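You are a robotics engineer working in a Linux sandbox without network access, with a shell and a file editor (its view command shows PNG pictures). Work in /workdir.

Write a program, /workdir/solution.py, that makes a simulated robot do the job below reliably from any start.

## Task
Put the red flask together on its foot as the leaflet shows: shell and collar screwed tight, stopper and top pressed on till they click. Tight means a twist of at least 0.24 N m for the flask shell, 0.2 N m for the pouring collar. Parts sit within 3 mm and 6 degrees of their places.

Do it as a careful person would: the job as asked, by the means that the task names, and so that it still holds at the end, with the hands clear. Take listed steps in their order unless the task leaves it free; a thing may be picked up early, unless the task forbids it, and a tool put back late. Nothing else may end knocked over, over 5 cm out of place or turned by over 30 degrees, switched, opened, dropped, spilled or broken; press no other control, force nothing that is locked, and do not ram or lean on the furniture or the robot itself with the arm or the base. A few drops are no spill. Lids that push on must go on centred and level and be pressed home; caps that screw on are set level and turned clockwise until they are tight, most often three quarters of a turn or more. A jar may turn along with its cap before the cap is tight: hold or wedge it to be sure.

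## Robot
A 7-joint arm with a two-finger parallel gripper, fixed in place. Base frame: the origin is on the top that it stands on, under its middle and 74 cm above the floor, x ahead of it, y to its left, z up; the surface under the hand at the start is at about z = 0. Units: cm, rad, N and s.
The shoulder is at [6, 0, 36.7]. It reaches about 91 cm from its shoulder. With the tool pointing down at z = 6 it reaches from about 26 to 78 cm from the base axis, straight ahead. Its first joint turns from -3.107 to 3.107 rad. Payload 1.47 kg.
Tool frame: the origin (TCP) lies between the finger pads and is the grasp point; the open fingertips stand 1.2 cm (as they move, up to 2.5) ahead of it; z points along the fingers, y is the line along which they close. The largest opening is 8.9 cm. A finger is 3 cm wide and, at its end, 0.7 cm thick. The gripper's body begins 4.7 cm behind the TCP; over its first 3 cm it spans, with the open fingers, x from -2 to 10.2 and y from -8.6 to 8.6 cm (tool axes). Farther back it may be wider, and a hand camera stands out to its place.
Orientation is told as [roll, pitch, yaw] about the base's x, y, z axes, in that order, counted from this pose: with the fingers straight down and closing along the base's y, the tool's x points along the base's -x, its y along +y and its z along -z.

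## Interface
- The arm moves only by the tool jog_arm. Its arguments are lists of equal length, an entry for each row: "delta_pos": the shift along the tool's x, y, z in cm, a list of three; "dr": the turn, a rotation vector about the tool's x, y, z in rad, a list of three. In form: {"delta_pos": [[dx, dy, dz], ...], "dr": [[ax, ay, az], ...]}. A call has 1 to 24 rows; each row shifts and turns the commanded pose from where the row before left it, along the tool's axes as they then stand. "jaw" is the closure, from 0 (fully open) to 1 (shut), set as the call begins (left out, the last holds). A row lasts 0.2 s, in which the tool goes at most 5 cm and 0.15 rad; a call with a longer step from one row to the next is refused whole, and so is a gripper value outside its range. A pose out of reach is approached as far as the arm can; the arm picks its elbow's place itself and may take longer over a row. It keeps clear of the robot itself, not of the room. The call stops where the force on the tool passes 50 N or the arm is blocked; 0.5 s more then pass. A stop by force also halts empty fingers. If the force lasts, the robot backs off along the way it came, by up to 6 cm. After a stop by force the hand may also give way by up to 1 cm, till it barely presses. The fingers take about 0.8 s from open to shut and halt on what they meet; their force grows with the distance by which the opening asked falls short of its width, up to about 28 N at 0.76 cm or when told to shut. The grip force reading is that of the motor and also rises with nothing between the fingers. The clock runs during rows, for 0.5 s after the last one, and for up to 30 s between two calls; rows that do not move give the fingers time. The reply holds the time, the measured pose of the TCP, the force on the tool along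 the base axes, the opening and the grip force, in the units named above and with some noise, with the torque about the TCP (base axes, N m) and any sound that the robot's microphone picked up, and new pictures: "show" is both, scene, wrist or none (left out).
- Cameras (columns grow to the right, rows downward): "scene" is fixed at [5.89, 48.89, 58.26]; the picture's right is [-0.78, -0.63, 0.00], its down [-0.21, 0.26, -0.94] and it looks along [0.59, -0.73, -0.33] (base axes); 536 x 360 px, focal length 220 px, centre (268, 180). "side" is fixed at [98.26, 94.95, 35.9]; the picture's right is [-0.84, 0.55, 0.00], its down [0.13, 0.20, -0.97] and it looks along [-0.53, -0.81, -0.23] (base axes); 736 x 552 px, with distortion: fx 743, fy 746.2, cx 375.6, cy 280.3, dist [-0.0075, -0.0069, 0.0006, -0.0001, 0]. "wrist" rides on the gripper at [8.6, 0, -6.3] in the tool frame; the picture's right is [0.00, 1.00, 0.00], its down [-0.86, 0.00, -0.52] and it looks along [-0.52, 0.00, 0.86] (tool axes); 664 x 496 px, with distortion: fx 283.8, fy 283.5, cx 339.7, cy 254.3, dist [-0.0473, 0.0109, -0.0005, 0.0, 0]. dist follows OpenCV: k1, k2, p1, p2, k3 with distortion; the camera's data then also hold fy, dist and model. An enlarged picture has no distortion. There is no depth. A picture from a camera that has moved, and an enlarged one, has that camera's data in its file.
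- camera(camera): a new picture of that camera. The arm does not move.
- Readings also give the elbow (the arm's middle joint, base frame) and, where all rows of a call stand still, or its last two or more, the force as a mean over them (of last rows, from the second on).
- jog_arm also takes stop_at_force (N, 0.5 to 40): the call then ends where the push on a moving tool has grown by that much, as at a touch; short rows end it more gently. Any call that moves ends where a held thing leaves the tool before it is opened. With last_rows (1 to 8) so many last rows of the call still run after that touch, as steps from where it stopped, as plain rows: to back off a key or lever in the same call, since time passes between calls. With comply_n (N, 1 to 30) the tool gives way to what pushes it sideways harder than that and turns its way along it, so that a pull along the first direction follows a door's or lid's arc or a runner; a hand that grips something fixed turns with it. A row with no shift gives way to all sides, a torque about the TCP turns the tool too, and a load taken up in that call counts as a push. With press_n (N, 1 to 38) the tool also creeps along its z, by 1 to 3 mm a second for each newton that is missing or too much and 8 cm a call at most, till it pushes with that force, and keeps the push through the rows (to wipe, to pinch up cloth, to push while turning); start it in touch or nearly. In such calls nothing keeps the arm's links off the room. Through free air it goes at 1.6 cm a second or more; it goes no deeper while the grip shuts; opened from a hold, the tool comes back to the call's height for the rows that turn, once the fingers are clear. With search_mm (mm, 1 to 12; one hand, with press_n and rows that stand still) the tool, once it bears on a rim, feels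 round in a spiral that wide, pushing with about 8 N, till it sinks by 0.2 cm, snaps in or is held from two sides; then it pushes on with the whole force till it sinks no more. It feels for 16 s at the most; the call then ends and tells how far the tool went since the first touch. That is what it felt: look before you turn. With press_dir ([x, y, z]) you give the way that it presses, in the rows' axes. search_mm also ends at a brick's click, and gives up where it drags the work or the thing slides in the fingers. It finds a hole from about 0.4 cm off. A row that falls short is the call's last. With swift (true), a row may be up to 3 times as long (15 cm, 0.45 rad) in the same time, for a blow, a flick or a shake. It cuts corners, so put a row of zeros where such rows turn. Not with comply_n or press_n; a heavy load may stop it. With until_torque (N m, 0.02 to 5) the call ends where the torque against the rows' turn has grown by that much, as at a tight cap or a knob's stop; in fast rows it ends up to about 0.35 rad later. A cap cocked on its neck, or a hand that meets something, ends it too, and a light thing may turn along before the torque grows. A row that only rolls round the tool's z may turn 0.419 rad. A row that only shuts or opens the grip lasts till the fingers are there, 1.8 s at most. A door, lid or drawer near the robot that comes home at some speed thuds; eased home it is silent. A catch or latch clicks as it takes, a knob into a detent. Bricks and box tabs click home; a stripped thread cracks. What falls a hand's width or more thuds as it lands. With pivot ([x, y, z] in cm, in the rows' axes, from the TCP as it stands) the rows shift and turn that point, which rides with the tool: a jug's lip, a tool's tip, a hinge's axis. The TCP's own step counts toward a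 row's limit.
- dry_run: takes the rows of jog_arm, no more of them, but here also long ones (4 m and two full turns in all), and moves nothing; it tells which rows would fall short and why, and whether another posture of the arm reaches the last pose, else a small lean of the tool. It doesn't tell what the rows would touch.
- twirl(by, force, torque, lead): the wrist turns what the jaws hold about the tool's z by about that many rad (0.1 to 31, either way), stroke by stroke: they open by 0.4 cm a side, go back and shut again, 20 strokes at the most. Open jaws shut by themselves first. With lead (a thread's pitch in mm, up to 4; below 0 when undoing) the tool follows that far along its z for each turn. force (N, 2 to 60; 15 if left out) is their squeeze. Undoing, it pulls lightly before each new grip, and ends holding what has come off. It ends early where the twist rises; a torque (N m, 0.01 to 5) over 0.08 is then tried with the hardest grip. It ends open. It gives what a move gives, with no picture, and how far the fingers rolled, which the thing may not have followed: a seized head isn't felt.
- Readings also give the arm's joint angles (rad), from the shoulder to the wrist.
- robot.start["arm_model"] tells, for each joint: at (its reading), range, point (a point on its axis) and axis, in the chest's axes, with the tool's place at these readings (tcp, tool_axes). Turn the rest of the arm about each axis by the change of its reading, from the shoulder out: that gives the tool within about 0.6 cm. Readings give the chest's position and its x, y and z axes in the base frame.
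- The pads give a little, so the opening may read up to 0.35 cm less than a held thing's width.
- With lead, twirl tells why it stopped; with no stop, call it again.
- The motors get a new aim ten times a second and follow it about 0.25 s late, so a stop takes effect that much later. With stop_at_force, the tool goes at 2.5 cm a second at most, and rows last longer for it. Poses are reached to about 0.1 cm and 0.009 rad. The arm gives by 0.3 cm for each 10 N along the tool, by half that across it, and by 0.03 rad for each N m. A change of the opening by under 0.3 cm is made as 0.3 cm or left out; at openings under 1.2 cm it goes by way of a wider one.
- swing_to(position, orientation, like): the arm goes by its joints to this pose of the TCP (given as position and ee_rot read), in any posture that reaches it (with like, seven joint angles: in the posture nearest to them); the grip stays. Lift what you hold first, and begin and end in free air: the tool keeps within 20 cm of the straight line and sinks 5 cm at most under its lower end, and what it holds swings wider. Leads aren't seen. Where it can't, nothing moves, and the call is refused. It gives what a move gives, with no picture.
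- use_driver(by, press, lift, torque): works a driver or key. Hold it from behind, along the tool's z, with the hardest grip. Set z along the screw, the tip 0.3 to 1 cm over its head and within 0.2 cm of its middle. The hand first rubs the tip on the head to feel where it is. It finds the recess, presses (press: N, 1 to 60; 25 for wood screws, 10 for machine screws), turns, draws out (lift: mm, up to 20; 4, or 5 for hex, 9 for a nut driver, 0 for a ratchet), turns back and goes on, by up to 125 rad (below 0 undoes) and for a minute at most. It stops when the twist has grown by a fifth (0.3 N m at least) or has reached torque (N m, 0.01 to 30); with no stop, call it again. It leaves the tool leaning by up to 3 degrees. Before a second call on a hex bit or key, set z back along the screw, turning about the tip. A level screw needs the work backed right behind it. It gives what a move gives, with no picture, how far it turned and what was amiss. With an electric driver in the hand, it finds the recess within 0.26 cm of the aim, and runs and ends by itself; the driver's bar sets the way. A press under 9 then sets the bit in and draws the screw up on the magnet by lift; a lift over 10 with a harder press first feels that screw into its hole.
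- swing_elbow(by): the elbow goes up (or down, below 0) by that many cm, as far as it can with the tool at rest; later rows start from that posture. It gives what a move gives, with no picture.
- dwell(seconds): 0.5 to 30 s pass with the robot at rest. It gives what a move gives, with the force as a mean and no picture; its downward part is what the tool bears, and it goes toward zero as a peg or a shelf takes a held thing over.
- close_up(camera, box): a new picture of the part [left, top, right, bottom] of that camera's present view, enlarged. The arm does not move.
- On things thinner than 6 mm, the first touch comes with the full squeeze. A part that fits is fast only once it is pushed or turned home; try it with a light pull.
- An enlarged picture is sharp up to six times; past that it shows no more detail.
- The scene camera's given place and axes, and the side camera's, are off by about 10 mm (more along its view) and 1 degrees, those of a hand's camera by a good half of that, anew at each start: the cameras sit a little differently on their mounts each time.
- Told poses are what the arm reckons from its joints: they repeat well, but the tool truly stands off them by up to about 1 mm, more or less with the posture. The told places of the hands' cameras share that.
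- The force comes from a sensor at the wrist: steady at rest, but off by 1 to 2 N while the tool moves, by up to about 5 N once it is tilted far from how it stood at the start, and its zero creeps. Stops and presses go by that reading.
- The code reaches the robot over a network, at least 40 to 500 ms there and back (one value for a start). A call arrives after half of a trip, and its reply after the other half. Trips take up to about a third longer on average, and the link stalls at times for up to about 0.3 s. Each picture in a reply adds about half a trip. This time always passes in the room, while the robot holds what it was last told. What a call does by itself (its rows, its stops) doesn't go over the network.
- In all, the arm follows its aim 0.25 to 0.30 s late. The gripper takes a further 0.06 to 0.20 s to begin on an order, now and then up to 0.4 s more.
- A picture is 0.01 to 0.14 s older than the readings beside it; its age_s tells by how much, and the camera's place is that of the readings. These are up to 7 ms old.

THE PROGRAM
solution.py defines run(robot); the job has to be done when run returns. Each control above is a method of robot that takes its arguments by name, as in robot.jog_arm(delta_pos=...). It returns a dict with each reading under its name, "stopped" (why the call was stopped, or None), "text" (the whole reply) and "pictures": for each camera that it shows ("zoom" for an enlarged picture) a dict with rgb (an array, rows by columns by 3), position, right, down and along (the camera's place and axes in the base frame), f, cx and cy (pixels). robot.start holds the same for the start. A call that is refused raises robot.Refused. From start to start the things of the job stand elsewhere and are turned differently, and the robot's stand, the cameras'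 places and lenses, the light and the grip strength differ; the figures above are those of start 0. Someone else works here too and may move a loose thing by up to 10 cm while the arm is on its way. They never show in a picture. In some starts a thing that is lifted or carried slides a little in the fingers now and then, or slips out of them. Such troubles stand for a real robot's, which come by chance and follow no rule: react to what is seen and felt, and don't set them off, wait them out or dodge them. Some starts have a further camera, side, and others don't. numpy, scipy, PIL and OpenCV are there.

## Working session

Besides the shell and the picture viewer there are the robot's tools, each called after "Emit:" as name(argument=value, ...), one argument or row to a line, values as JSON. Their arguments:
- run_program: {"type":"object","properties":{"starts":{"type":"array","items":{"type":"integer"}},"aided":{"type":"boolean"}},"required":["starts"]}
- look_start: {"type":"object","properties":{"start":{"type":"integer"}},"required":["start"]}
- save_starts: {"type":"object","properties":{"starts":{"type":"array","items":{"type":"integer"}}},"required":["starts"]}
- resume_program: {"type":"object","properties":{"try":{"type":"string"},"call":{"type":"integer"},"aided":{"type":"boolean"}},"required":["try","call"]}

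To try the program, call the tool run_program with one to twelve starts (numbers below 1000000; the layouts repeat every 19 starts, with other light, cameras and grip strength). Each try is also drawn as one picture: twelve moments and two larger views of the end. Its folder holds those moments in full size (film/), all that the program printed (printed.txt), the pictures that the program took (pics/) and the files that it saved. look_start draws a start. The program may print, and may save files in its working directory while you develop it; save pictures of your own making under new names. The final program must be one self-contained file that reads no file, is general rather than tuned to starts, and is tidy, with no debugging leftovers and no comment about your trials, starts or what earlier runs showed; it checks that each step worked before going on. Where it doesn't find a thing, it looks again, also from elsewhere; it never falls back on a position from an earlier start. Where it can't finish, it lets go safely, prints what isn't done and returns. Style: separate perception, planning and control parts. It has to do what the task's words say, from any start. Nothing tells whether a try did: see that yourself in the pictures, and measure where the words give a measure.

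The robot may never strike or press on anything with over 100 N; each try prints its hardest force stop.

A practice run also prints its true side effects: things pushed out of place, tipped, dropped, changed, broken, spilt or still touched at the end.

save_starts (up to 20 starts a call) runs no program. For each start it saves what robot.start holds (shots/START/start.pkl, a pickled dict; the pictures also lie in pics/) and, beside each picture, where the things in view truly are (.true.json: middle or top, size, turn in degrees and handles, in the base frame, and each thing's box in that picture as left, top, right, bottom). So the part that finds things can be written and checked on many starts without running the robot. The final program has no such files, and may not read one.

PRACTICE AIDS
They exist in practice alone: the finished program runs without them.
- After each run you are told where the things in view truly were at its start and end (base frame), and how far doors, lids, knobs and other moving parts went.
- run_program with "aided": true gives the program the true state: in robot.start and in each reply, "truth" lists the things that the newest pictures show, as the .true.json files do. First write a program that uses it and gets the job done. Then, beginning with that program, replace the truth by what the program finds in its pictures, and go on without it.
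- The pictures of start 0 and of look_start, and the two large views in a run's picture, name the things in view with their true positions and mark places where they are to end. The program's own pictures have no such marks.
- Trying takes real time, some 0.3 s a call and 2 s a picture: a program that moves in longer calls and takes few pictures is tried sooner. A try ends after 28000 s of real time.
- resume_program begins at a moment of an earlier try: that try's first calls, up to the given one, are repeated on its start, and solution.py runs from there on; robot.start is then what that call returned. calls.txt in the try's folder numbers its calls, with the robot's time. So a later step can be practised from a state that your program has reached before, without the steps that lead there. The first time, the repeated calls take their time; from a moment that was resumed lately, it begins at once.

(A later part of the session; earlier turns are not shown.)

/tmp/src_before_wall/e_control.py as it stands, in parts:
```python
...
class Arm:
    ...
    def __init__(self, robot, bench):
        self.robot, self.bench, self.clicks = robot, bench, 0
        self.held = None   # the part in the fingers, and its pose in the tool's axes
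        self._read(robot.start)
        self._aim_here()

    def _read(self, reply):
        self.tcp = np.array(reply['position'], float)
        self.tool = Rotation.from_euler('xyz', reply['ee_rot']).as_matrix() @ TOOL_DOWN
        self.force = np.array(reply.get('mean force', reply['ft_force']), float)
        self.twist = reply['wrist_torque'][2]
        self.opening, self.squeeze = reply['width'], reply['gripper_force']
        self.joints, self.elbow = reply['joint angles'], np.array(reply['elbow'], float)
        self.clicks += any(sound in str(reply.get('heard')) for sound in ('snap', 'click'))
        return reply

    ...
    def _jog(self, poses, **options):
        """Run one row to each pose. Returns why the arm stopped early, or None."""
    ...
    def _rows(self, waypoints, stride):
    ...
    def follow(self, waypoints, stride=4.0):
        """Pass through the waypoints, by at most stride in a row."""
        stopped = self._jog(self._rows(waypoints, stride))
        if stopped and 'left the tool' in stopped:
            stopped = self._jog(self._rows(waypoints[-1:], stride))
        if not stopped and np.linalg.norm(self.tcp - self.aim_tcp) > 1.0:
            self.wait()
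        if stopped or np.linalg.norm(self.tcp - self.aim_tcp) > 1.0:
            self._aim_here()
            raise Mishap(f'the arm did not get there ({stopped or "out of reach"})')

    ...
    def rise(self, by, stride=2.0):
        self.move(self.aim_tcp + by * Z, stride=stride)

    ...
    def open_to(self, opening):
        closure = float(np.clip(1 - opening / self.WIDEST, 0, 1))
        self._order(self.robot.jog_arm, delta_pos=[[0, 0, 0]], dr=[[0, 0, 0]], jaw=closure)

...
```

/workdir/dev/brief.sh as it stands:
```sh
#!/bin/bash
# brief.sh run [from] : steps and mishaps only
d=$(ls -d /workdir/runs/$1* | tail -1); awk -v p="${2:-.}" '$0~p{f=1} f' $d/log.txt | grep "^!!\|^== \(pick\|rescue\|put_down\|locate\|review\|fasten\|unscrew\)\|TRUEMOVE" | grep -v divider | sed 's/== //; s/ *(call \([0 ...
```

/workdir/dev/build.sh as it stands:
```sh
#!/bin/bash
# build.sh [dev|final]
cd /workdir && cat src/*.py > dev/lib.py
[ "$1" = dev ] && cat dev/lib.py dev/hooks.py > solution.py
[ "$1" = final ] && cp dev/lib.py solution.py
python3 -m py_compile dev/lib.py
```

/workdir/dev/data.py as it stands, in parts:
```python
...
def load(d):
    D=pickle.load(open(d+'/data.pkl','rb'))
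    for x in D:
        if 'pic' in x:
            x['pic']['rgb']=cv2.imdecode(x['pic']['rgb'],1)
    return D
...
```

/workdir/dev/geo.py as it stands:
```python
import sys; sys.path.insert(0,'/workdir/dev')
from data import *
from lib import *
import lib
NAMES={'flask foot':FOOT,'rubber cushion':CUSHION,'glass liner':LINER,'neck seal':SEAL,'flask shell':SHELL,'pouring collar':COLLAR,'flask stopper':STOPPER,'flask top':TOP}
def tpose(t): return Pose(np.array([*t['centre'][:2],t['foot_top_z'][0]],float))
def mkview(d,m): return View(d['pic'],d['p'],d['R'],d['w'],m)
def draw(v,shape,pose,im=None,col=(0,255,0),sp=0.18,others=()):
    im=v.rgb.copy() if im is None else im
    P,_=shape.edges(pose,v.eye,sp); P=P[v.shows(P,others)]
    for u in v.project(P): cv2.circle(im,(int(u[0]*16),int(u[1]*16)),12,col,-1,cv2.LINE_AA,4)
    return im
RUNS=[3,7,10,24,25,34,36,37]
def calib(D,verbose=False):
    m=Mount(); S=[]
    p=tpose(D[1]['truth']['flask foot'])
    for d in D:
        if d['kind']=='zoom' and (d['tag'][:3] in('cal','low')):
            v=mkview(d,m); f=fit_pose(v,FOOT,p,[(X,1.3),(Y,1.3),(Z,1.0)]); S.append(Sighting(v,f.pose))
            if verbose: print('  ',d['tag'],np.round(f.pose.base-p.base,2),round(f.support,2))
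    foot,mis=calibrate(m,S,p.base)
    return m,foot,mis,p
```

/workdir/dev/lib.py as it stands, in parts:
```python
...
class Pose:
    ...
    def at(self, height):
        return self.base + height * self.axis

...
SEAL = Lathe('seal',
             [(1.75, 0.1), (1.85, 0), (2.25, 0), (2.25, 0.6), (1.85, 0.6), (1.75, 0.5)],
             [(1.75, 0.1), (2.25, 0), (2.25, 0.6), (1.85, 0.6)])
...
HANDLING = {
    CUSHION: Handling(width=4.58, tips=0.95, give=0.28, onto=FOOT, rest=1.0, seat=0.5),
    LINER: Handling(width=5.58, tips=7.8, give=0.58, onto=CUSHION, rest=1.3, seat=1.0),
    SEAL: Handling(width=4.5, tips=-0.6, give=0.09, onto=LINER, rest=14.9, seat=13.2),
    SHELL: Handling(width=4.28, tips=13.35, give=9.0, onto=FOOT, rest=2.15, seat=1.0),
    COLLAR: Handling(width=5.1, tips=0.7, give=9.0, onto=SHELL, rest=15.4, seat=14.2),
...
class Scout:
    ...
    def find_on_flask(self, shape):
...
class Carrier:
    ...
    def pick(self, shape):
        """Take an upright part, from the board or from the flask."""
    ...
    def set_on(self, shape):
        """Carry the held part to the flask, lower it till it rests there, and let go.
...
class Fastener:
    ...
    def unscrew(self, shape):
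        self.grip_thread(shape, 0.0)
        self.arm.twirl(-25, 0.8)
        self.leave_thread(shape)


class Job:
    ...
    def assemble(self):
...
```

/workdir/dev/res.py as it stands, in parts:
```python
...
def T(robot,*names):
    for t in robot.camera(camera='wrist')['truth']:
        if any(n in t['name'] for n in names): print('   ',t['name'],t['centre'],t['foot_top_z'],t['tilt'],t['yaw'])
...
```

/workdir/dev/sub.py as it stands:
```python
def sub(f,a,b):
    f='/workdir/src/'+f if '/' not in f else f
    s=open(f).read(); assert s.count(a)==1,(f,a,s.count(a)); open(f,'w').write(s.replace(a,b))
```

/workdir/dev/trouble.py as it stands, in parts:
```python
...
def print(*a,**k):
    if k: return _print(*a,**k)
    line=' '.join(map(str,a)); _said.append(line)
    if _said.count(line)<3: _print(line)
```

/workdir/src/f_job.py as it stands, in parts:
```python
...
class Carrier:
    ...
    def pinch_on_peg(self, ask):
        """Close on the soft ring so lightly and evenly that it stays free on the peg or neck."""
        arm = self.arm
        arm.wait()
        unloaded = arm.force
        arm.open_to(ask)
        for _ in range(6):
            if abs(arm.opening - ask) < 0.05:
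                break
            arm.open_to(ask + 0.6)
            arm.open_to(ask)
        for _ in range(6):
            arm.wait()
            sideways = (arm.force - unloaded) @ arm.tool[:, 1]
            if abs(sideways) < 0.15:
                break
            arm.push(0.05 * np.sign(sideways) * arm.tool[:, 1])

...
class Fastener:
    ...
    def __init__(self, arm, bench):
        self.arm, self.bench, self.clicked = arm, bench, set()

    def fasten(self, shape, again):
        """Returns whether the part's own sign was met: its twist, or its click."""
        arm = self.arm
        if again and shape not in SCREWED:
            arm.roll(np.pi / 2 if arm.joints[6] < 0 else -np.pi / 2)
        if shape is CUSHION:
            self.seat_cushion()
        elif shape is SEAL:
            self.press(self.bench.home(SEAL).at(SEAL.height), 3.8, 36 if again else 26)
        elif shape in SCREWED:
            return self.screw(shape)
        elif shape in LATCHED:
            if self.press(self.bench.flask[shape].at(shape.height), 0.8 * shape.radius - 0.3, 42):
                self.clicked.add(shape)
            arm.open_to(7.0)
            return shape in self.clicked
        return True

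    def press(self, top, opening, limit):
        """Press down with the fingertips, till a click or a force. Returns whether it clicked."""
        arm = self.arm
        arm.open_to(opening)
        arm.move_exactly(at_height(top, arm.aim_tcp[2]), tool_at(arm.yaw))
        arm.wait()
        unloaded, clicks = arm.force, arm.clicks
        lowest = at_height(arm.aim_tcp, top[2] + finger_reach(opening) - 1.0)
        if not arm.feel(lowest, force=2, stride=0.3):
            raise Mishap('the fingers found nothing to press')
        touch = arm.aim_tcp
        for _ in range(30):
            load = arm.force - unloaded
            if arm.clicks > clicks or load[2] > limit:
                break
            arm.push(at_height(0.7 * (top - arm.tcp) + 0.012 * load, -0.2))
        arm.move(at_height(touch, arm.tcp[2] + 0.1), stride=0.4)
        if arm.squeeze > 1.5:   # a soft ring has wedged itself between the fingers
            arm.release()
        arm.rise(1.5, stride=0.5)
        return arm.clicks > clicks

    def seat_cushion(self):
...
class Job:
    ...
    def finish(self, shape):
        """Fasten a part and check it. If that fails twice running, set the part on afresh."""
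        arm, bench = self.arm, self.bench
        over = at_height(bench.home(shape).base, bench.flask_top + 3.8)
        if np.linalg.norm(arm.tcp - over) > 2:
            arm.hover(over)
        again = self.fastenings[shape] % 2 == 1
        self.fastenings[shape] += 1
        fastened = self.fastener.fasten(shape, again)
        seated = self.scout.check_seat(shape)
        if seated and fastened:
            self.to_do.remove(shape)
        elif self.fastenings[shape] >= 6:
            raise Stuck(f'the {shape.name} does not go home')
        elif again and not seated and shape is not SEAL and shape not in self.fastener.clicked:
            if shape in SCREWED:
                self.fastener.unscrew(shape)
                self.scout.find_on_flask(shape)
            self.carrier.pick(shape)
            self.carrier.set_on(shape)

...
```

```bash
cd /workdir && dev/build.sh final && cp solution.py dev/good_v3.py && python3 - <<'E'
import ast,re,collections
s=open('solution.py').read(); t=ast.parse(s)
defs=set()
for n in ast.walk(t):
    if isinstance(n,(ast.FunctionDef,ast.ClassDef)): defs.add(n.name)
    if isinstance(n,ast.Name) and isinstance(n.ctx,ast.Store): defs.add(n.id)
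    if isinstance(n,ast.Attribute) and isinstance(n.ctx,ast.Store): defs.add(n.attr)
    if isinstance(n,ast.alias): defs.add(n.asname or n.name)
used=collections.Counter()
for n in ast.walk(t):
    if isinstance(n,ast.Name) and isinstance(n.ctx,ast.Load): used[n.id]+=1
    if isinstance(n,ast.Attribute) and isinstance(n.ctx,ast.Load): used[n.attr]+=1
print('unused',[d for d in defs if not used[d] and not d.startswith('__')])
for f in ast.walk(t):
    if isinstance(f,ast.FunctionDef):
        loads={n.id for n in ast.walk(f) if isinstance(n,ast.Name) and isinstance(n.ctx,ast.Load)}
        st={n.id for n in ast.walk(f) if isinstance(n,ast.Name) and isinstance(n.ctx,ast.Store)}|{a.arg for a in f.args.args}
        u=st-loads-{'_','self'}
        if u: print(f.name,u)
print(max(map(len,s.split('\n'))),len(s.split('\n')),re.findall(r'truth|open\(|start \d|trial|debug',s))
E
```

```text
unused ['_', 'run']
100 1839 []
```

Emit:
run_program(
  starts=[232,233,234,235,236,237,238,239,240,241,242,243],
)

```text
start 232: the program ran to its end; ended at 579 s after 328 calls; force stops 0; side effects: none; picture: runs/063_start232/film.png
truly, at the start (base frame, cm): rubber cushion middle [57.5, 21.7, 3.3], turned -135.0 degrees; glass liner middle [47.9, -4.8, 9.3], turned -135.0 degrees; neck seal middle [64.2, 27.7, 3.7], turned -135.0 degrees; flask shell middle [40.2, -12.6, 9.8], turned -135.0 degrees; pouring collar middle [39.1, 4.0, 3.7], turned -135.0 degrees; flask stopper middle [32.7, -2.3, 4.2], turned -135.0 degrees; flask top middle [67.4, 17.5, 4.8], turned -135.0 degrees; flask foot middle [52.5, 8.3, 3.5], turned -135.0 degrees; flask board middle [52.5, 8.3, 1.8], turned -135.0 degrees
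truly, at the end (base frame, cm): rubber cushion middle [52.6, 8.3, 3.8], turned -138.0 degrees; glass liner middle [52.6, 8.4, 10.2], turned -74.0 degrees; neck seal middle [52.6, 8.3, 15.9], turned -141.0 degrees; flask shell middle [52.6, 8.3, 10.8], turned -137.0 degrees; pouring collar middle [52.6, 8.3, 17.9], turned -148.0 degrees; flask stopper middle [52.6, 8.3, 19.1], turned -131.0 degrees; flask top middle [52.6, 8.3, 19.5], turned -135.0 degrees; flask foot middle [52.6, 8.3, 3.5], turned -136.0 degrees; flask board middle [52.5, 8.3, 1.8], turned -135.0 degrees; flask leaflet middle [91.5, 10.0, 13.3], turned -137.0 degrees
The collar: it is no longer where it was; looking again.
The flask is assembled.

start 233: the program ran to its end; ended at 709 s after 456 calls; force stops 0; side effects: none; picture: runs/063_start233/film.png
truly, at the start (base frame, cm): rubber cushion middle [54.0, 25.2, 3.3], turned -135.0 degrees; glass liner middle [44.4, -1.3, 9.3], turned -135.0 degrees; neck seal middle [60.7, 31.2, 3.7], turned -135.0 degrees; flask shell middle [36.6, -9.1, 9.8], turned -135.0 degrees; pouring collar middle [35.6, 7.6, 3.7], turned -135.0 degrees; flask stopper middle [29.2, 1.2, 4.2], turned -135.0 degrees; flask top middle [63.9, 21.0, 4.8], turned -135.0 degrees; flask foot middle [49.0, 11.8, 3.5], turned -135.0 degrees; flask board middle [49.0, 11.8, 1.8], turned -135.0 degrees
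truly, at the end (base frame, cm): rubber cushion middle [49.1, 11.8, 3.8], turned -135.0 degrees; glass liner middle [49.2, 11.8, 10.2], turned -67.0 degrees; neck seal middle [49.2, 11.7, 15.9], turned -135.0 degrees; flask shell middle [49.1, 11.8, 10.8], turned -135.0 degrees; pouring collar middle [49.1, 11.8, 17.9], turned 179.0 degrees; flask stopper middle [49.1, 11.8, 19.1], turned -119.0 degrees; flask top middle [49.1, 11.8, 19.5], turned -134.0 degrees; flask foot middle [49.1, 11.8, 3.5], turned -135.0 degrees; flask board middle [49.0, 11.8, 1.8], turned -135.0 degrees; flask leaflet middle [84.9, 11.0, 13.3], turned -133.0 degrees
The stopper: it slipped; looking again.
The top: the arm did not get there (stopped in row 1: the held thing left the tool; the commanded pose is now the measured one); looking again.
Not done: top (the top does not go home).

start 234: the program ran to its end; ended at 530 s after 301 calls; force stops 0; side effects: none; picture: runs/063_start234/film.png
truly, at the start (base frame, cm): rubber cushion middle [50.4, 21.7, 3.3], turned -135.0 degrees; glass liner middle [40.9, -4.8, 9.3], turned -135.0 degrees; neck seal middle [57.1, 27.7, 3.7], turned -135.0 degrees; flask shell middle [33.1, -12.6, 9.8], turned -135.0 degrees; pouring collar middle [32.0, 4.0, 3.7], turned -135.0 degrees; flask stopper middle [25.7, -2.3, 4.2], turned -135.0 degrees; flask top middle [60.3, 17.5, 4.8], turned -135.0 degrees; flask foot middle [45.5, 8.3, 3.5], turned -135.0 degrees; flask board middle [45.5, 8.3, 1.8], turned -135.0 degrees
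truly, at the end (base frame, cm): rubber cushion middle [45.5, 8.2, 3.8], turned -135.0 degrees; glass liner middle [45.4, 8.2, 10.2], turned -68.0 degrees; neck seal middle [45.5, 8.2, 15.9], turned -134.0 degrees; flask shell middle [45.5, 8.3, 10.8], turned -137.0 degrees; pouring collar middle [45.5, 8.3, 17.9], turned -134.0 degrees; flask stopper middle [45.5, 8.3, 19.1], turned -135.0 degrees; flask top middle [45.5, 8.3, 19.5], turned -130.0 degrees; flask foot middle [45.5, 8.3, 3.5], turned -137.0 degrees; flask board middle [45.5, 8.3, 1.8], turned -135.0 degrees; flask leaflet middle [83.4, 9.6, 13.3], turned -133.0 degrees
The top: it is no longer where it was; looking again.
The flask is assembled.

start 235: the program ran to its end; ended at 536 s after 294 calls; force stops 0; side effects: none; picture: runs/063_start235/film.png
truly, at the start (base frame, cm): rubber cushion middle [61.0, 25.2, 3.3], turned -135.0 degrees; glass liner middle [51.5, -1.3, 9.3], turned -135.0 degrees; neck seal middle [67.7, 31.2, 3.7], turned -135.0 degrees; flask shell middle [43.7, -9.1, 9.8], turned -135.0 degrees; pouring collar middle [42.6, 7.6, 3.7], turned -135.0 degrees; flask stopper middle [36.3, 1.2, 4.2], turned -135.0 degrees; flask top middle [70.9, 21.0, 4.8], turned -135.0 degrees; flask foot middle [56.1, 11.8, 3.5], turned -135.0 degrees; flask board middle [56.1, 11.8, 1.8], turned -135.0 degrees
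truly, at the end (base frame, cm): rubber cushion middle [56.1, 11.8, 3.8], turned -137.0 degrees; glass liner middle [56.2, 11.8, 10.2], turned -69.0 degrees; neck seal middle [56.2, 11.7, 15.9], turned -135.0 degrees; flask shell middle [56.1, 11.8, 10.8], turned -137.0 degrees; pouring collar middle [56.1, 11.8, 17.9], turned -138.0 degrees; flask stopper middle [56.1, 11.8, 19.1], turned -135.0 degrees; flask top middle [56.1, 11.8, 19.5], turned -135.0 degrees; flask foot middle [56.1, 11.8, 3.5], turned -137.0 degrees; flask board middle [56.1, 11.8, 1.8], turned -135.0 degrees; flask leaflet middle [93.5, 11.2, 13.3], turned -134.0 degrees
The flask is assembled.

start 236: the program ran to its end; ended at 684 s after 370 calls; force stops 0; side effects: none; picture: runs/063_start236/film.png
truly, at the start (base frame, cm): rubber cushion middle [54.0, 32.3, 3.3], turned -135.0 degrees; glass liner middle [44.4, 5.8, 9.3], turned -135.0 degrees; neck seal middle [60.7, 38.3, 3.7], turned -135.0 degrees; flask shell middle [36.6, -2.0, 9.8], turned -135.0 degrees; pouring collar middle [35.6, 14.6, 3.7], turned -135.0 degrees; flask stopper middle [29.2, 8.3, 4.2], turned -135.0 degrees; flask top middle [63.9, 28.1, 4.8], turned -135.0 degrees; flask foot middle [49.0, 18.9, 3.5], turned -135.0 degrees; flask board middle [49.0, 18.9, 1.8], turned -135.0 degrees
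truly, at the end (base frame, cm): rubber cushion middle [49.0, 18.9, 3.8], turned -136.0 degrees; glass liner middle [49.0, 18.9, 10.2], turned -69.0 degrees; neck seal middle [49.0, 18.9, 15.9], turned -135.0 degrees; flask shell middle [49.0, 18.9, 10.8], turned -136.0 degrees; pouring collar middle [49.0, 18.9, 17.9], turned 180.0 degrees; flask stopper middle [49.0, 18.9, 19.1], turned -135.0 degrees; flask top middle [49.0, 18.9, 19.5], turned -135.0 degrees; flask foot middle [49.0, 18.9, 3.5], turned -136.0 degrees; flask board middle [49.0, 18.9, 1.8], turned -135.0 degrees; flask leaflet middle [80.0, 12.4, 13.3], turned -136.0 degrees
The seal: it slipped; looking again.
The flask is assembled.

start 237: the program ran to its end; ended at 536 s after 300 calls; force stops 0; side effects: none; picture: runs/063_start237/film.png
truly, at the start (base frame, cm): rubber cushion middle [54.0, 18.2, 3.3], turned -135.0 degrees; glass liner middle [44.4, -8.4, 9.3], turned -135.0 degrees; neck seal middle [60.7, 24.2, 3.7], turned -135.0 degrees; flask shell middle [36.6, -16.1, 9.8], turned -135.0 degrees; pouring collar middle [35.6, 0.5, 3.7], turned -135.0 degrees; flask stopper middle [29.2, -5.9, 4.2], turned -135.0 degrees; flask top middle [63.9, 13.9, 4.8], turned -135.0 degrees; flask foot middle [49.0, 4.7, 3.5], turned -135.0 degrees; flask board middle [49.0, 4.7, 1.8], turned -135.0 degrees
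truly, at the end (base frame, cm): rubber cushion middle [49.0, 4.7, 3.8], turned -137.0 degrees; glass liner middle [49.1, 4.7, 10.2], turned -73.0 degrees; neck seal middle [49.1, 4.7, 15.9], turned -141.0 degrees; flask shell middle [49.0, 4.7, 10.8], turned -136.0 degrees; pouring collar middle [49.0, 4.7, 17.9], turned -129.0 degrees; flask stopper middle [49.0, 4.7, 19.1], turned -134.0 degrees; flask top middle [49.0, 4.7, 19.5], turned -135.0 degrees; flask foot middle [49.0, 4.7, 3.5], turned -137.0 degrees; flask board middle [49.0, 4.7, 1.8], turned -135.0 degrees; flask leaflet middle [87.7, 5.1, 13.3], turned -134.0 degrees
The flask is assembled.

start 238: the program ran to its end; ended at 519 s after 300 calls; force stops 0; side effects: none; picture: runs/063_start238/film.png
truly, at the start (base frame, cm): rubber cushion middle [57.5, 28.8, 3.3], turned -135.0 degrees; glass liner middle [47.9, 2.3, 9.3], turned -135.0 degrees; neck seal middle [64.2, 34.8, 3.7], turned -135.0 degrees; flask shell middle [40.2, -5.5, 9.8], turned -135.0 degrees; pouring collar middle [39.1, 11.1, 3.7], turned -135.0 degrees; flask stopper middle [32.7, 4.7, 4.2], turned -135.0 degrees; flask top middle [67.4, 24.5, 4.8], turned -135.0 degrees; flask foot middle [52.5, 15.3, 3.5], turned -135.0 degrees; flask board middle [52.5, 15.3, 1.8], turned -135.0 degrees
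truly, at the end (base frame, cm): rubber cushion middle [52.5, 15.4, 3.8], turned -136.0 degrees; glass liner middle [52.5, 15.3, 10.2], turned -68.0 degrees; neck seal middle [52.5, 15.3, 15.9], turned -135.0 degrees; flask shell middle [52.5, 15.4, 10.8], turned -136.0 degrees; pouring collar middle [52.5, 15.4, 17.9], turned -180.0 degrees; flask stopper middle [52.5, 15.4, 19.1], turned -135.0 degrees; flask top middle [52.5, 15.4, 19.5], turned -135.0 degrees; flask foot middle [52.5, 15.4, 3.5], turned -137.0 degrees; flask board middle [52.5, 15.3, 1.8], turned -135.0 degrees; flask leaflet middle [90.0, 14.7, 13.3], turned -135.0 degrees
The flask is assembled.

start 239: the program ran to its end; ended at 552 s after 308 calls; force stops 0; side effects: none; picture: runs/063_start239/film.png
truly, at the start (base frame, cm): rubber cushion middle [54.0, 25.2, 3.3], turned -135.0 degrees; glass liner middle [44.4, -1.3, 9.3], turned -135.0 degrees; neck seal middle [60.7, 31.2, 3.7], turned -135.0 degrees; flask shell middle [36.6, -9.1, 9.8], turned -135.0 degrees; pouring collar middle [35.6, 7.6, 3.7], turned -135.0 degrees; flask stopper middle [29.2, 1.2, 4.2], turned -135.0 degrees; flask top middle [63.9, 21.0, 4.8], turned -135.0 degrees; flask foot middle [49.0, 11.8, 3.5], turned -135.0 degrees; flask board middle [49.0, 11.8, 1.8], turned -135.0 degrees; flask leaflet middle [78.7, 4.2, 13.3], turned -133.0 degrees
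truly, at the end (base frame, cm): rubber cushion middle [49.1, 11.8, 3.8], turned -134.0 degrees; glass liner middle [49.1, 11.8, 10.2], turned -67.0 degrees; neck seal middle [49.2, 11.8, 15.9], turned -135.0 degrees; flask shell middle [49.0, 11.8, 10.8], turned -135.0 degrees; pouring collar middle [49.0, 11.8, 17.9], turned -179.0 degrees; flask stopper middle [49.0, 11.8, 19.1], turned -135.0 degrees; flask top middle [49.0, 11.8, 19.5], turned -139.0 degrees; flask foot middle [49.0, 11.8, 3.5], turned -136.0 degrees; flask board middle [49.0, 11.8, 1.8], turned -135.0 degrees; flask leaflet middle [78.7, 4.2, 13.3], turned -133.0 degrees
The flask is assembled.

start 240: the program ran to its end; ended at 522 s after 298 calls; force stops 0; side effects: none; picture: runs/063_start240/film.png
truly, at the start (base frame, cm): rubber cushion middle [50.4, 21.7, 3.3], turned -135.0 degrees; glass liner middle [40.9, -4.8, 9.3], turned -135.0 degrees; neck seal middle [57.1, 27.7, 3.7], turned -135.0 degrees; flask shell middle [33.1, -12.6, 9.8], turned -135.0 degrees; pouring collar middle [32.0, 4.0, 3.7], turned -135.0 degrees; flask stopper middle [25.7, -2.3, 4.2], turned -135.0 degrees; flask top middle [60.3, 17.5, 4.8], turned -135.0 degrees; flask foot middle [45.5, 8.3, 3.5], turned -135.0 degrees; flask board middle [45.5, 8.3, 1.8], turned -135.0 degrees
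truly, at the end (base frame, cm): rubber cushion middle [45.5, 8.3, 3.8], turned -136.0 degrees; glass liner middle [45.6, 8.2, 10.2], turned -70.0 degrees; neck seal middle [45.6, 8.2, 15.9], turned -138.0 degrees; flask shell middle [45.5, 8.3, 10.8], turned -132.0 degrees; pouring collar middle [45.5, 8.3, 17.9], turned -132.0 degrees; flask stopper middle [45.5, 8.3, 19.1], turned -135.0 degrees; flask top middle [45.5, 8.3, 19.5], turned -135.0 degrees; flask foot middle [45.5, 8.3, 3.5], turned -136.0 degrees; flask board middle [45.5, 8.3, 1.8], turned -135.0 degrees; flask leaflet middle [84.6, 10.6, 13.3], turned -134.0 degrees
The flask is assembled.

start 241: the program ran to its end; ended at 513 s after 287 calls; force stops 0; side effects: none; picture: runs/063_start241/film.png
truly, at the start (base frame, cm): rubber cushion middle [54.0, 18.2, 3.3], turned -135.0 degrees; glass liner middle [44.4, -8.4, 9.3], turned -135.0 degrees; neck seal middle [60.7, 24.2, 3.7], turned -135.0 degrees; flask shell middle [36.6, -16.1, 9.8], turned -135.0 degrees; pouring collar middle [35.6, 0.5, 3.7], turned -135.0 degrees; flask stopper middle [29.2, -5.9, 4.2], turned -135.0 degrees; flask top middle [63.9, 13.9, 4.8], turned -135.0 degrees; flask foot middle [49.0, 4.7, 3.5], turned -135.0 degrees; flask board middle [49.0, 4.7, 1.8], turned -135.0 degrees
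truly, at the end (base frame, cm): rubber cushion middle [49.0, 4.7, 3.8], turned -137.0 degrees; glass liner middle [49.0, 4.7, 10.2], turned -72.0 degrees; neck seal middle [49.0, 4.6, 15.9], turned -140.0 degrees; flask shell middle [49.0, 4.7, 10.8], turned -137.0 degrees; pouring collar middle [49.0, 4.7, 17.9], turned -135.0 degrees; flask stopper middle [49.0, 4.7, 19.1], turned -135.0 degrees; flask top middle [49.0, 4.7, 19.5], turned -135.0 degrees; flask foot middle [49.0, 4.7, 3.5], turned -137.0 degrees; flask board middle [49.0, 4.7, 1.8], turned -135.0 degrees; flask leaflet middle [87.3, 6.8, 13.3], turned -135.0 degrees
The flask is assembled.

start 242: the program ran to its end; ended at 592 s after 347 calls; force stops 0; side effects: none; picture: runs/063_start242/film.png
truly, at the start (base frame, cm): rubber cushion middle [54.0, 25.2, 3.3], turned -135.0 degrees; glass liner middle [44.4, -1.3, 9.3], turned -135.0 degrees; neck seal middle [60.7, 31.2, 3.7], turned -135.0 degrees; flask shell middle [36.6, -9.1, 9.8], turned -135.0 degrees; pouring collar middle [35.6, 7.6, 3.7], turned -135.0 degrees; flask stopper middle [29.2, 1.2, 4.2], turned -135.0 degrees; flask top middle [63.9, 21.0, 4.8], turned -135.0 degrees
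truly, at the end (base frame, cm): rubber cushion middle [49.0, 11.8, 3.8], turned -137.0 degrees; glass liner middle [49.1, 11.8, 10.2], turned -72.0 degrees; neck seal middle [49.1, 11.8, 15.9], turned -140.0 degrees; flask shell middle [49.0, 11.8, 10.8], turned -136.0 degrees; pouring collar middle [49.0, 11.8, 17.9], turned -93.0 degrees; flask stopper middle [49.0, 11.8, 19.1], turned -135.0 degrees; flask top middle [49.0, 11.8, 19.5], turned -135.0 degrees; flask foot middle [49.0, 11.8, 3.5], turned -136.0 degrees; flask board middle [49.0, 11.8, 1.8], turned -135.0 degrees; flask leaflet middle [86.8, 11.4, 13.3], turned -135.0 degrees
The top: it is no longer where it was; looking again.
The flask is assembled.

start 243: the program ran to its end; ended at 549 s after 334 calls; force stops 0; side effects: none; picture: runs/063_start243/film.png
truly, at the start (base frame, cm): rubber cushion middle [54.0, 18.2, 3.3], turned -135.0 degrees; glass liner middle [44.4, -8.4, 9.3], turned -135.0 degrees; neck seal middle [60.7, 24.2, 3.7], turned -135.0 degrees; flask shell middle [36.6, -16.1, 9.8], turned -135.0 degrees; pouring collar middle [35.6, 0.5, 3.7], turned -135.0 degrees; flask stopper middle [29.2, -5.9, 4.2], turned -135.0 degrees; flask top middle [63.9, 13.9, 4.8], turned -135.0 degrees; flask foot middle [49.0, 4.7, 3.5], turned -135.0 degrees
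truly, at the end (base frame, cm): rubber cushion middle [49.1, 4.7, 3.8], turned -137.0 degrees; glass liner middle [49.1, 4.7, 10.2], turned -72.0 degrees; neck seal middle [49.2, 4.7, 15.9], turned -140.0 degrees; flask shell middle [49.0, 4.7, 10.8], turned -136.0 degrees; pouring collar middle [49.0, 4.7, 17.9], turned -124.0 degrees; flask stopper middle [49.0, 4.7, 19.1], turned -131.0 degrees; flask top middle [49.0, 4.7, 19.5], turned -135.0 degrees; flask foot middle [49.0, 4.7, 3.5], turned -136.0 degrees; flask board middle [49.0, 4.7, 1.8], turned -135.0 degrees; flask leaflet middle [85.5, 3.8, 13.3], turned -136.0 degrees
The flask is assembled.
```

View /workdir/runs/063_start233/film.png

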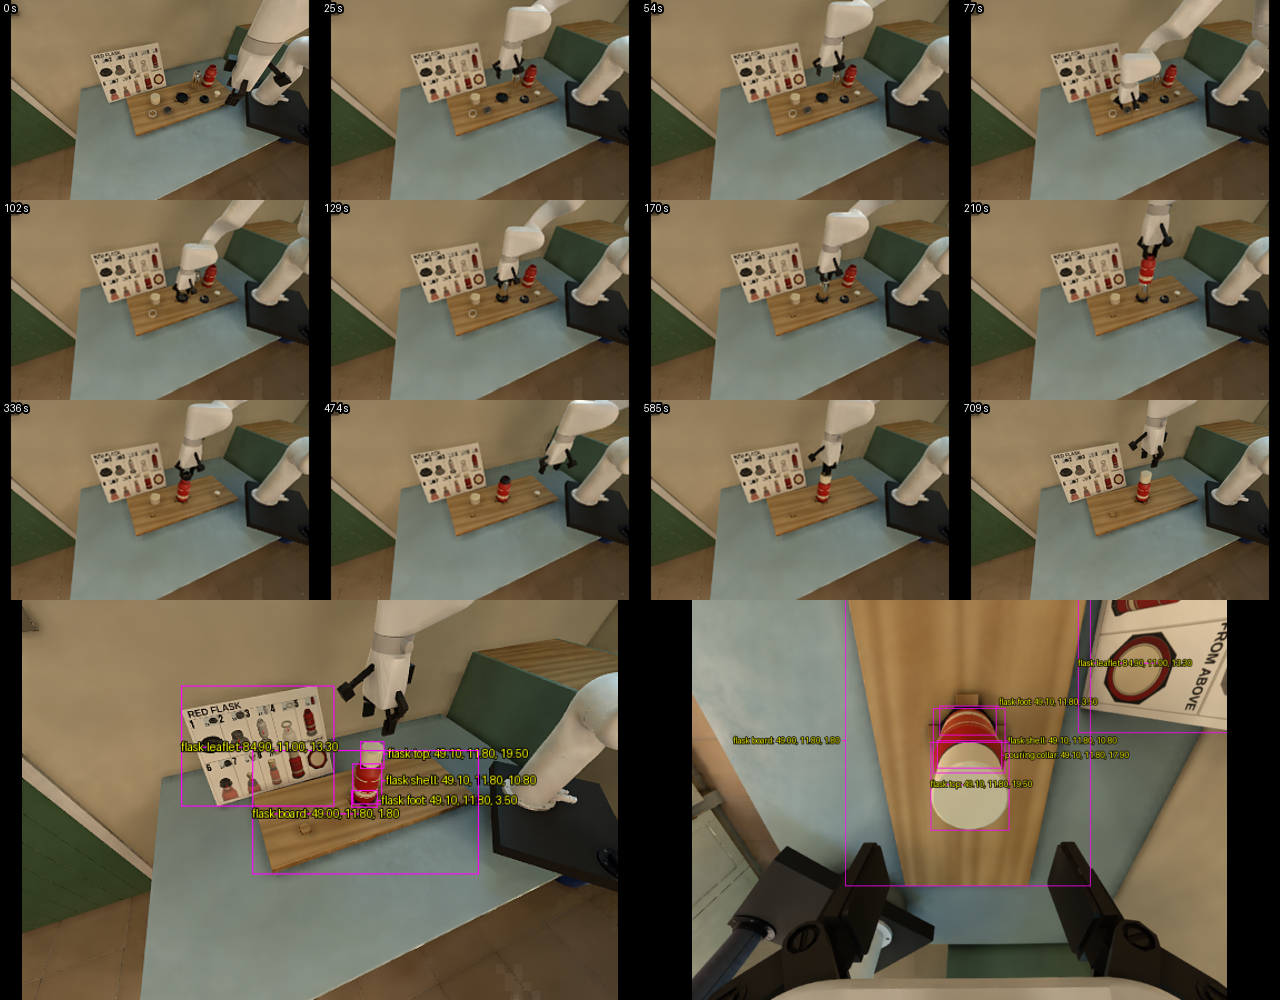

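```bash
cd /workdir; awk 'NR>=285 && NR<=362{printf "%s|", $0}' runs/063_start233/calls.txt | sed 's/ s / /g; s/jog_arm/j/g'; echo; ls runs/063_start233/pics | grep png | tail -22 | tr '\n' ' '; grep -n -B12 -A6 "snap\|click" runs/060_start229/log.txt | tail -24 | sed 's/ j=.*el=[^ ]*//' | cut -c1-210
```

```text
285 516.9 j|286 516.9 close_up|287 518.1 j|288 520.9 j|289 521.0 close_up|290 522.1 j|291 523.9 j|292 525.9 j|293 526.0 close_up|294 526.4 camera|295 530.9 j|296 531.0 close_up|297 532.3 j|298 536.6 j|299 537.8 j|300 539.4 j|301 539.5 close_up|302 541.3 j|303 542.1 j|304 542.9 j|305 544.0 dwell|306 545.9 j|307 546.7 j|308 547.5 j|309 548.3 j|310 549.2 j|311 550.0 j|312 550.8 j|313 551.6 j|314 553.2 j|315 555.0 j|316 555.7 j|317 557.3 j|318 558.3 j|319 559.7 j|320 561.5 j|321 561.6 camera|322 563.9 j|323 564.0 camera|324 566.3 j|325 566.4 camera|326 568.0 close_up|327 571.0 j|328 571.0 close_up|329 573.6 j|330 573.7 close_up|331 575.5 j|332 577.1 j|333 577.9 j|334 579.0 dwell|335 581.7 j|336 582.5 j|337 583.4 j|338 584.2 j|339 585.0 j|340 585.8 j|341 586.6 j|342 587.5 j|343 588.3 j|344 589.7 j|345 590.6 j|346 591.4 j|347 592.3 j|348 593.1 j|349 594.0 j|350 596.4 j|351 597.2 j|352 599.2 j|353 600.7 j|354 601.5 j|355 601.6 close_up|356 603.4 j|357 604.2 j|358 605.0 j|359 606.1 dwell|360 608.0 j|361 608.8 j|362 609.6 j|
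298_wrist.png 300_zoom.png 305_zoom.png 319_zoom.png 322_wrist.png 324_zoom.png 327_zoom.png 331_zoom.png 332_wrist.png 335_zoom.png 340_zoom.png 361_wrist.png 363_wrist.png 365_wrist.png 366_zoom.png 368_zoom.png 370_zoom.png 396_zoom.png 423_zoom.png 449_zoom.png 472_zoom.png 498_zoom.png 374-295 jog_a jaw=0.21 n=1 t=552.2 p=[48.98,18.88,24.95] e=[-0.002,0.0,-0.803] F=[-0.3,-0.1,-0.1] Tz=0.0 w=7.04 g=0.0
375-   -> fasten True
376-== check_seat stopper (call 295)
377-296 jog_a n=1 t=553.1 p=[48.97,18.88,24.83] e=[-0.002,0.0,-0.803] F=[-0.6,-0.3,0.2] Tz=0.01 w=7.04 g=0.0
--
398-315 jog_a jaw=0.17 n=1 t=580.8 p=[48.98,18.92,21.12] e=[0.003,-0.003,-0.803] F=[-0.6,0.0,-0.2] Tz=0.0 w=7.41 g=0.0
399-316 jog_a n=5 t=582.5 p=[48.92,18.91,25.82] e=[0.003,-0.003,-0.803] F=[-0.6,-0.5,-0.2] Tz=0.0 w=7.41 g=0.0
400-   FIT@317 top 0.72 ev 93 base [48.96, 18.93, 17.18] axis [0.003, 0.001, 1.0] moved [0.04, -0.04, 0.02] err [-0.04, 0.03, -0.02] tilt 0
401-== fasten top  (call 317)
402-318 jog_a jaw=0.77 n=1 t=584.3 p=[48.91,18.91,25.79] e=[0.003,-0.003,-0.803] F=[-0.6,-0.4,0.0] Tz=0.0 w=2.04 g=0.1
403-319 jog_a n=1 t=585.2 p=[48.91,18.91,25.79] e=[0.003,-0.003,-0.803] F=[-0.5,-0.4,-0.1] Tz=0.01 w=2.04 g=0.1
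404-320 dwell seconds=0.5 t=586.4 p=[48.91,18.91,25.79] e=[0.003,-0.003,-0.803] F=[-0.4,-0.5,0.0] Tz=0.0 w=2.04 g=0.1
405-321 jog_a stop_at_force=2 n=8 t=588.3 p=[48.94,18.92,24.5] e=[0.003,-0.003,-0.803] F=[-0.5,-0.2,0.6] Tz=0.01 w=2.04 g=0.0 TOUCH
406-322 jog_a n=1 t=589.2 p=[48.96,18.93,24.48] e=[0.003,-0.003,-0.803] F=[-1.0,-0.3,3.4] Tz=0.01 w=2.04 g=0.4
407-323 jog_a n=1 t=590.1 p=[49.0,18.93,24.47] e=[0.005,-0.003,-0.803] F=[-1.2,-0.7,6.4] Tz=0.01 w=2.04 g=0.6
408-324 jog_a n=1 t=591.0 p=[49.05,18.94,24.45] e=[0.005,-0.005,-0.803] F=[-2.1,-1.3,10.0] Tz=0.01 w=2.04 g=0.5
409-325 jog_a n=1 t=591.9 p=[49.03,18.94,24.43] e=[0.009,-0.007,-0.803] F=[-1.6,-1.3,12.9] Tz=0.01 w=2.04 g=0.9
410:326 jog_a n=1 t=592.8 p=[48.98,18.94,24.32] e=[0.009,-0.007,-0.803] F=[-1.6,-1.7,13.3] Tz=0.02 w=2.04 g=0.6 heard: snap
411-327 jog_a n=3 t=594.0 p=[48.88,18.9,24.37] e=[0.002,-0.004,-0.803] F=[-1.2,-0.4,1.0] Tz=0.0 w=2.04 g=0.8
412-328 jog_a n=3 t=595.3 p=[48.89,18.89,25.9] e=[0.004,-0.004,-0.803] F=[-0.6,-0.3,0.0] Tz=0.01 w=2.04 g=0.1
413-329 jog_a jaw=0.21 n=1 t=596.8 p=[48.92,18.91,25.92] e=[0.004,-0.004,-0.803] F=[-0.7,-0.2,0.1] Tz=0.01 w=6.97 g=0.1
414-   -> fasten True
415-== check_seat top (call 329)
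416-330 jog_a n=1 t=597.7 p=[48.89,18.91,25.81] e=[0.004,-0.004,-0.803] F=[-0.6,-0.4,0.1] Tz=0.01 w=6.97 g=0.0
```

```bash
cd /workdir && for f in runs/05[2-9]*/log.txt runs/06*/log.txt; do awk '/^== (pick|set_on|fasten|rescue|let_go|locate|survey)/{s=$2" "$3} /heard:/{sub(/.*heard: /,""); print s" -> "$1}' $f; done | sort | uniq -c | sort -rn; cat > /tmp/exp.py <<'E'
def _run(robot):
    r=robot.r
    print(r.start.get('heard'), r.start['text'][-300:])
E
sed -n 1,40p dev/replay.py
```

```text
     27 fasten top -> snap
     27 fasten stopper -> snap
      8 set_on seal -> thud
      2 set_on top -> thud
      1 set_on shell -> thud
      1 set_on collar -> thud
import sys,json,glob,pickle; sys.path.insert(0,'/workdir/dev')
from geo import *
BY={s.name:s for s in NAMES.values()}
def fits(run):
    P=[]
    for j in sorted(glob.glob(run+'/pics/*_zoom.json')+glob.glob(run+'/pics/*_wrist.json')):
        d=json.load(open(j)); d['file']=j[:-4]+'png'; P.append(d)
    out=[]
    for f in pickle.load(open(run+'/fits.pkl','rb')):
        d=min(P,key=lambda d:np.abs(np.array(d['position'])-f['eye']).sum()+abs(d['f']-f['focal'][0])+abs(d['cx']-.5-f['centre'][0])+abs(d['cy']-.5-f['centre'][1]))
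        f['pic']=d; f['run']=run; out.append(f)
    return out
def view(f):
    m=Mount(); m.error=f['error'].copy(); d=dict(f['pic']); d['rgb']=cv2.imread(d['file'])[...,::-1]
    return View(d,f['tcp'],f['tool'],f['w'],m)
def others(f): return [(BY[n],Pose(b,a)) for n,b,a in f['others']]
def truth_pose(f):
    s=BY[f['shape']]; return Pose(np.array(f['truth']['centre'],float)-Z*s.height/2)
```

```bash
cd /workdir && cat > solution.py <<'E'
def run(robot):
    t=robot.start['text']; print([l for l in t.split('\n') if not l.startswith(('joint','elbow','chest','truth'))])
E
```

```text
(no output)
```

Emit:
resume_program(
  try="063_start233",
  call=313,
)

```text
start 233: the program ran to its end; ended at 552 s after 0 calls; force stops 0; side effects: fk cup is still touched; picture: runs/064_start233/film.png
truly, at the start (base frame, cm): rubber cushion middle [54.0, 25.2, 3.3], turned -135.0 degrees; glass liner middle [44.4, -1.3, 9.3], turned -135.0 degrees; neck seal middle [60.7, 31.2, 3.7], turned -135.0 degrees; flask shell middle [36.6, -9.1, 9.8], turned -135.0 degrees; pouring collar middle [35.6, 7.6, 3.7], turned -135.0 degrees; flask stopper middle [29.2, 1.2, 4.2], turned -135.0 degrees; flask top middle [63.9, 21.0, 4.8], turned -135.0 degrees; flask foot middle [49.0, 11.8, 3.5], turned -135.0 degrees; flask board middle [49.0, 11.8, 1.8], turned -135.0 degrees
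truly, at the end (base frame, cm): rubber cushion middle [49.0, 11.8, 3.8], turned -137.0 degrees; glass liner middle [49.0, 11.8, 10.2], turned -69.0 degrees; neck seal middle [49.1, 11.7, 15.9], turned -136.0 degrees; flask shell middle [49.0, 11.8, 10.8], turned -137.0 degrees; pouring collar middle [49.0, 11.8, 17.9], turned 178.0 degrees; flask stopper middle [49.0, 11.8, 19.0], turned -121.0 degrees; flask top middle [49.1, 11.8, 19.5], turned -135.0 degrees; flask foot middle [49.0, 11.8, 3.5], turned -137.0 degrees; flask board middle [49.0, 11.8, 1.8], turned -135.0 degrees; flask leaflet middle [84.9, 11.0, 13.3], turned -133.0 degrees
['clock: 551.6', 'position: [49.1, 11.85, 24.41]', 'ee_rot: [0.014, -0.007, -0.787]', 'ft_force: [-0.2, 0.0, 19.6]', 'wrist_torque: [-0.03, 0.18, 0.01]', 'width: 2.15', 'gripper_force: 2.4']
```

Emit:
resume_program(
  try="063_start233",
  call=314,
)

```text
start 233: the program ran to its end; ended at 553 s after 0 calls; force stops 0; side effects: fk cup is still touched; picture: runs/065_start233/film.png
truly, at the start (base frame, cm): rubber cushion middle [54.0, 25.2, 3.3], turned -135.0 degrees; glass liner middle [44.4, -1.3, 9.3], turned -135.0 degrees; neck seal middle [60.7, 31.2, 3.7], turned -135.0 degrees; flask shell middle [36.6, -9.1, 9.8], turned -135.0 degrees; pouring collar middle [35.6, 7.6, 3.7], turned -135.0 degrees; flask stopper middle [29.2, 1.2, 4.2], turned -135.0 degrees; flask top middle [63.9, 21.0, 4.8], turned -135.0 degrees; flask foot middle [49.0, 11.8, 3.5], turned -135.0 degrees; flask board middle [49.0, 11.8, 1.8], turned -135.0 degrees
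truly, at the end (base frame, cm): flask shell middle [49.1, 11.8, 10.8], turned -137.0 degrees; pouring collar middle [49.1, 11.8, 17.9], turned 178.0 degrees; flask top middle [49.1, 11.9, 19.4], turned -135.0 degrees; flask foot middle [49.0, 11.8, 3.5], turned -137.0 degrees; flask board middle [49.0, 11.8, 1.8], turned -135.0 degrees; flask leaflet middle [84.9, 11.0, 13.3], turned -133.0 degrees
['clock: 553.2', 'position: [49.04, 11.78, 24.22]', 'ee_rot: [0.01, -0.009, -0.782]', 'ft_force: [-3.1, -1.3, 21.9]', 'wrist_torque: [-0.02, 0.27, -0.1]', 'width: 2.45', 'gripper_force: 4.2', 'heard: snap']
```

```bash
cd /workdir && cat > /tmp/ed.py <<'E'
import sys; sys.path.insert(0,'/workdir/dev')
from sub import sub
C,J='src/e_control.py','src/f_job.py'
sub(C,'''        self.robot, self.bench, self.clicks = robot, bench, 0
        self.held = None   # the part in the fingers, and its pose in the tool's axes
''','''        self.robot, self.bench = robot, bench
        self.held = None       # the part in the fingers, and its pose in the tool's axes
        self.clicked = False   # whether a click was heard since the last part was finished
''')
sub(C,"self.clicks += any(","self.clicked |= any(")
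sub(C,'''        if stopped and 'left the tool' in stopped:
            stopped = self._jog(self._rows(waypoints[-1:], stride))
''','''        for _ in range(4):
            if stopped and 'left the tool' in stopped:   # empty fingers, spread by a press, relax
                stopped = self._jog(self._rows(waypoints[-1:], stride))
''')
sub(J,"self.arm, self.bench, self.clicked = arm, bench, set()","self.arm, self.bench = arm, bench")
sub(J,'''            if self.press(self.bench.flask[shape].at(shape.height), 0.8 * shape.radius - 0.3, 42):
                self.clicked.add(shape)
            arm.open_to(7.0)
            return shape in self.clicked
''','''            self.press(self.bench.flask[shape].at(shape.height), 0.8 * shape.radius - 0.3, 42)
            arm.open_to(7.0)
            return arm.clicked
''')
sub(J,'''"""Press down with the fingertips, till a click or a force. Returns whether it clicked."""''','''"""Press down with the fingertips, till a click or a force."""''')
sub(J,"unloaded, clicks = arm.force, arm.clicks","unloaded = arm.force")
sub(J,"if arm.clicks > clicks or load[2] > limit:","if arm.clicked or load[2] > limit:")
sub(J,'''        arm.rise(1.5, stride=0.5)
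        return arm.clicks > clicks
''','''        arm.rise(1.5, stride=0.5)
''')
sub(J,'''            self.to_do.remove(shape)
''','''            self.to_do.remove(shape)
            arm.clicked = False
''')
sub(J,"shape is not SEAL and shape not in self.fastener.clicked:","shape is not SEAL and not arm.clicked:")
E
python3 /tmp/ed.py && dev/build.sh final && grep -n "click" solution.py; for s in 243 242 236; do echo "$s: $(awk '{printf "%s ", $4}' runs/063_start$s/calls.txt | sed 's/jog_arm/j/g; s/close_up/Z/g; s/camera/C/g; s/dwell/d/g; s/twirl/TW/g; s/ //g')"; done; echo "241: $(awk '{printf "%s ", $4}' runs/063_start241/calls.txt | sed 's/jog_arm/j/g; s/close_up/Z/g; s/camera/C/g; s/dwell/d/g; s/twirl/TW/g; s/ //g')"
```

```text
1062:        self.clicked = False   # whether a click was heard since the last part was finished
1073:        self.clicked |= any(sound in str(reply.get('heard')) for sound in ('snap', 'click'))
1635:        """Returns whether the part's own sign was met: its twist, or its click."""
1648:            return arm.clicked
1652:        """Press down with the fingertips, till a click or a force."""
1664:            if arm.clicked or load[2] > limit:
1782:            arm.clicked = False
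1785:        elif again and not seated and shape is not SEAL and not arm.clicked:
243: jjjjCZjZjZjZjZjjjCjCjCZZZZZZZjCjZjjjjjCjZjjZjjZCjZjjjjZjjjjjjZjjCjZjjjZjjZCjZjjjjjZjZjjCjZjjjZjdjdjZCjZjjjjjZjjdjjjjjjjjjjjjjjjjjjZjjjdjjjjjjjjjjjjjjjjjjjjjZjjCjZjjZjjZCjZjjjjjZjjjjjjTWjjdjjjjjjjjjjjjjjjZjjCjZjjZjjZCjZjjjZjjjZjjjjjZjjjjjjTWjdjjjjjjjjjjjjjjZjjCjZjjZjjjZCjZjjjZjjjjjZjjjdjjjjjjjjZjjCjZjjjZjjjZCjZjjjjZjjjdjjjjjjjjjjjjjZjj
242: jjjjswing_toCZjZjZjZjZjjjCjCjCZZZZZZZjZjZjZZZjZZjZjCjZjjjjjCjZjjjZjjjZCZjZjjjjjZjjCjCjCZjjjjjjjZjjCjZjjjZjjZCjZjjjjjjZjZjjCjZjjjZjdjdjdjdjdjdjdjjZCjZjjjjjZjdjjjjjjjjjjjjjjjjjjjjZjjCjZjjZjjZCjZjjjjjZjjjjjjTWjdjjjjjjjjjjjjjZjjCjZjjZjjZCjZjjjjZjjjjjTWjdjjjjjjjjjjjZjjCjZjjjZjjZCjZjjjjZjjdjjjjjjjjjjjjjjZjjCjZjjjjCjCjCZjjCjZjjZjjjZCjZjjjjjjZjjjdjjjjjjjjjjjjZjj
236: jjjjswing_toCZZjZjZjZjZjjjCjCjCZZZZZZZjZjZjZZZjZZjZjCjZjjjjjCjZjjjZjjZCZjZjjjjZjjCjCjCZjjjjjjjZjjCjZjjjZjjZCjZjjjjZjZjjCjZjjZdjdjZCjZjjjjZjjCjZjjjZjdjjjjjjjjjjjjjdjjjjjjCjCjCjZjZjZjZjjdjjjjjjjjjjjjjjjjjjjjZjZjZjjCjZjjjZjjZCjZjjjjjjZjjjjjTWjdjjjjjjjjjjjjjjZjjCjZjjjZjjjZCjZjjjjjZjjjjjTWjdjjjjjjjjjjjjjZjjCjZjjjZjjZCjZjjjjZjjdjjjjjjjjjjjjjZjjCjZjjZjjjZCjZjjjjjjZjjjdjjjjjjjjjjjjZjj
241: jjjjCZjZjZjZjZjjjCjCjCZZZZZZZjCjZjjjjjCjZjjZjjjZCjZjjjjZjjjjjjjZjjCjZjjZjjZCjZjjjjjZjZjjCjZjjjZdjdjZCjZjjjjjZjdjjjjjjjjjjjjjjjjjjjZjjCjZjjjZjjZCjZjjjjjZjjjjjTWjdjjjjjjjjjjjZjjCjZjjjZjjZCjZjjjjjjZjjjjjTWjjdjjjjjjjjjjjjZjjCjZjjjZjjZCjZjjjjZjjdjjjjjjjjjZjjCjZjjjZjjjZCjZjjjjZjjdjjjjjjjjjjjZjj
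```

```bash
cd /workdir && dev/brief.sh 059_start226 . 900; cat > /tmp/exp.py <<'E'
def experiment(job,robot):
    shape=list(HANDLING)[list(HANDLING).index(job.to_do[0])-1]; print(shape.name)
    T(robot,shape.name,'seal','liner')
    job.fastener.unscrew(shape); T(robot,shape.name,'seal','liner','shell')
    print(job.scout.find_on_flask(shape), job.bench.flask[shape])
    job.carrier.pick(shape); T(robot,shape.name,'seal','liner'); job.carrier.set_on(shape)
    job.to_do=[shape]; job.assemble(); T(robot,shape.name,'seal','liner','shell')
E
python3 dev/res.py 059_start226 263 /tmp/exp.py
```

```text
pick cushion@38;fasten cushion@61;pick liner@69;fasten liner@91;pick seal@93;!! EMULATED DROP seal [56.6 24.7  5.8];!! NOW [56.8,24.7,2.7] 0;!! set_on ('it is not seen in the fingers');locate seal@122;review@132;rescue seal@134;fasten seal@156;pick shell@179;fasten shell@202;pick collar@222;fasten collar@241;pick stopper@263;fasten stopper@284;pick top@299;fasten top@321;
```

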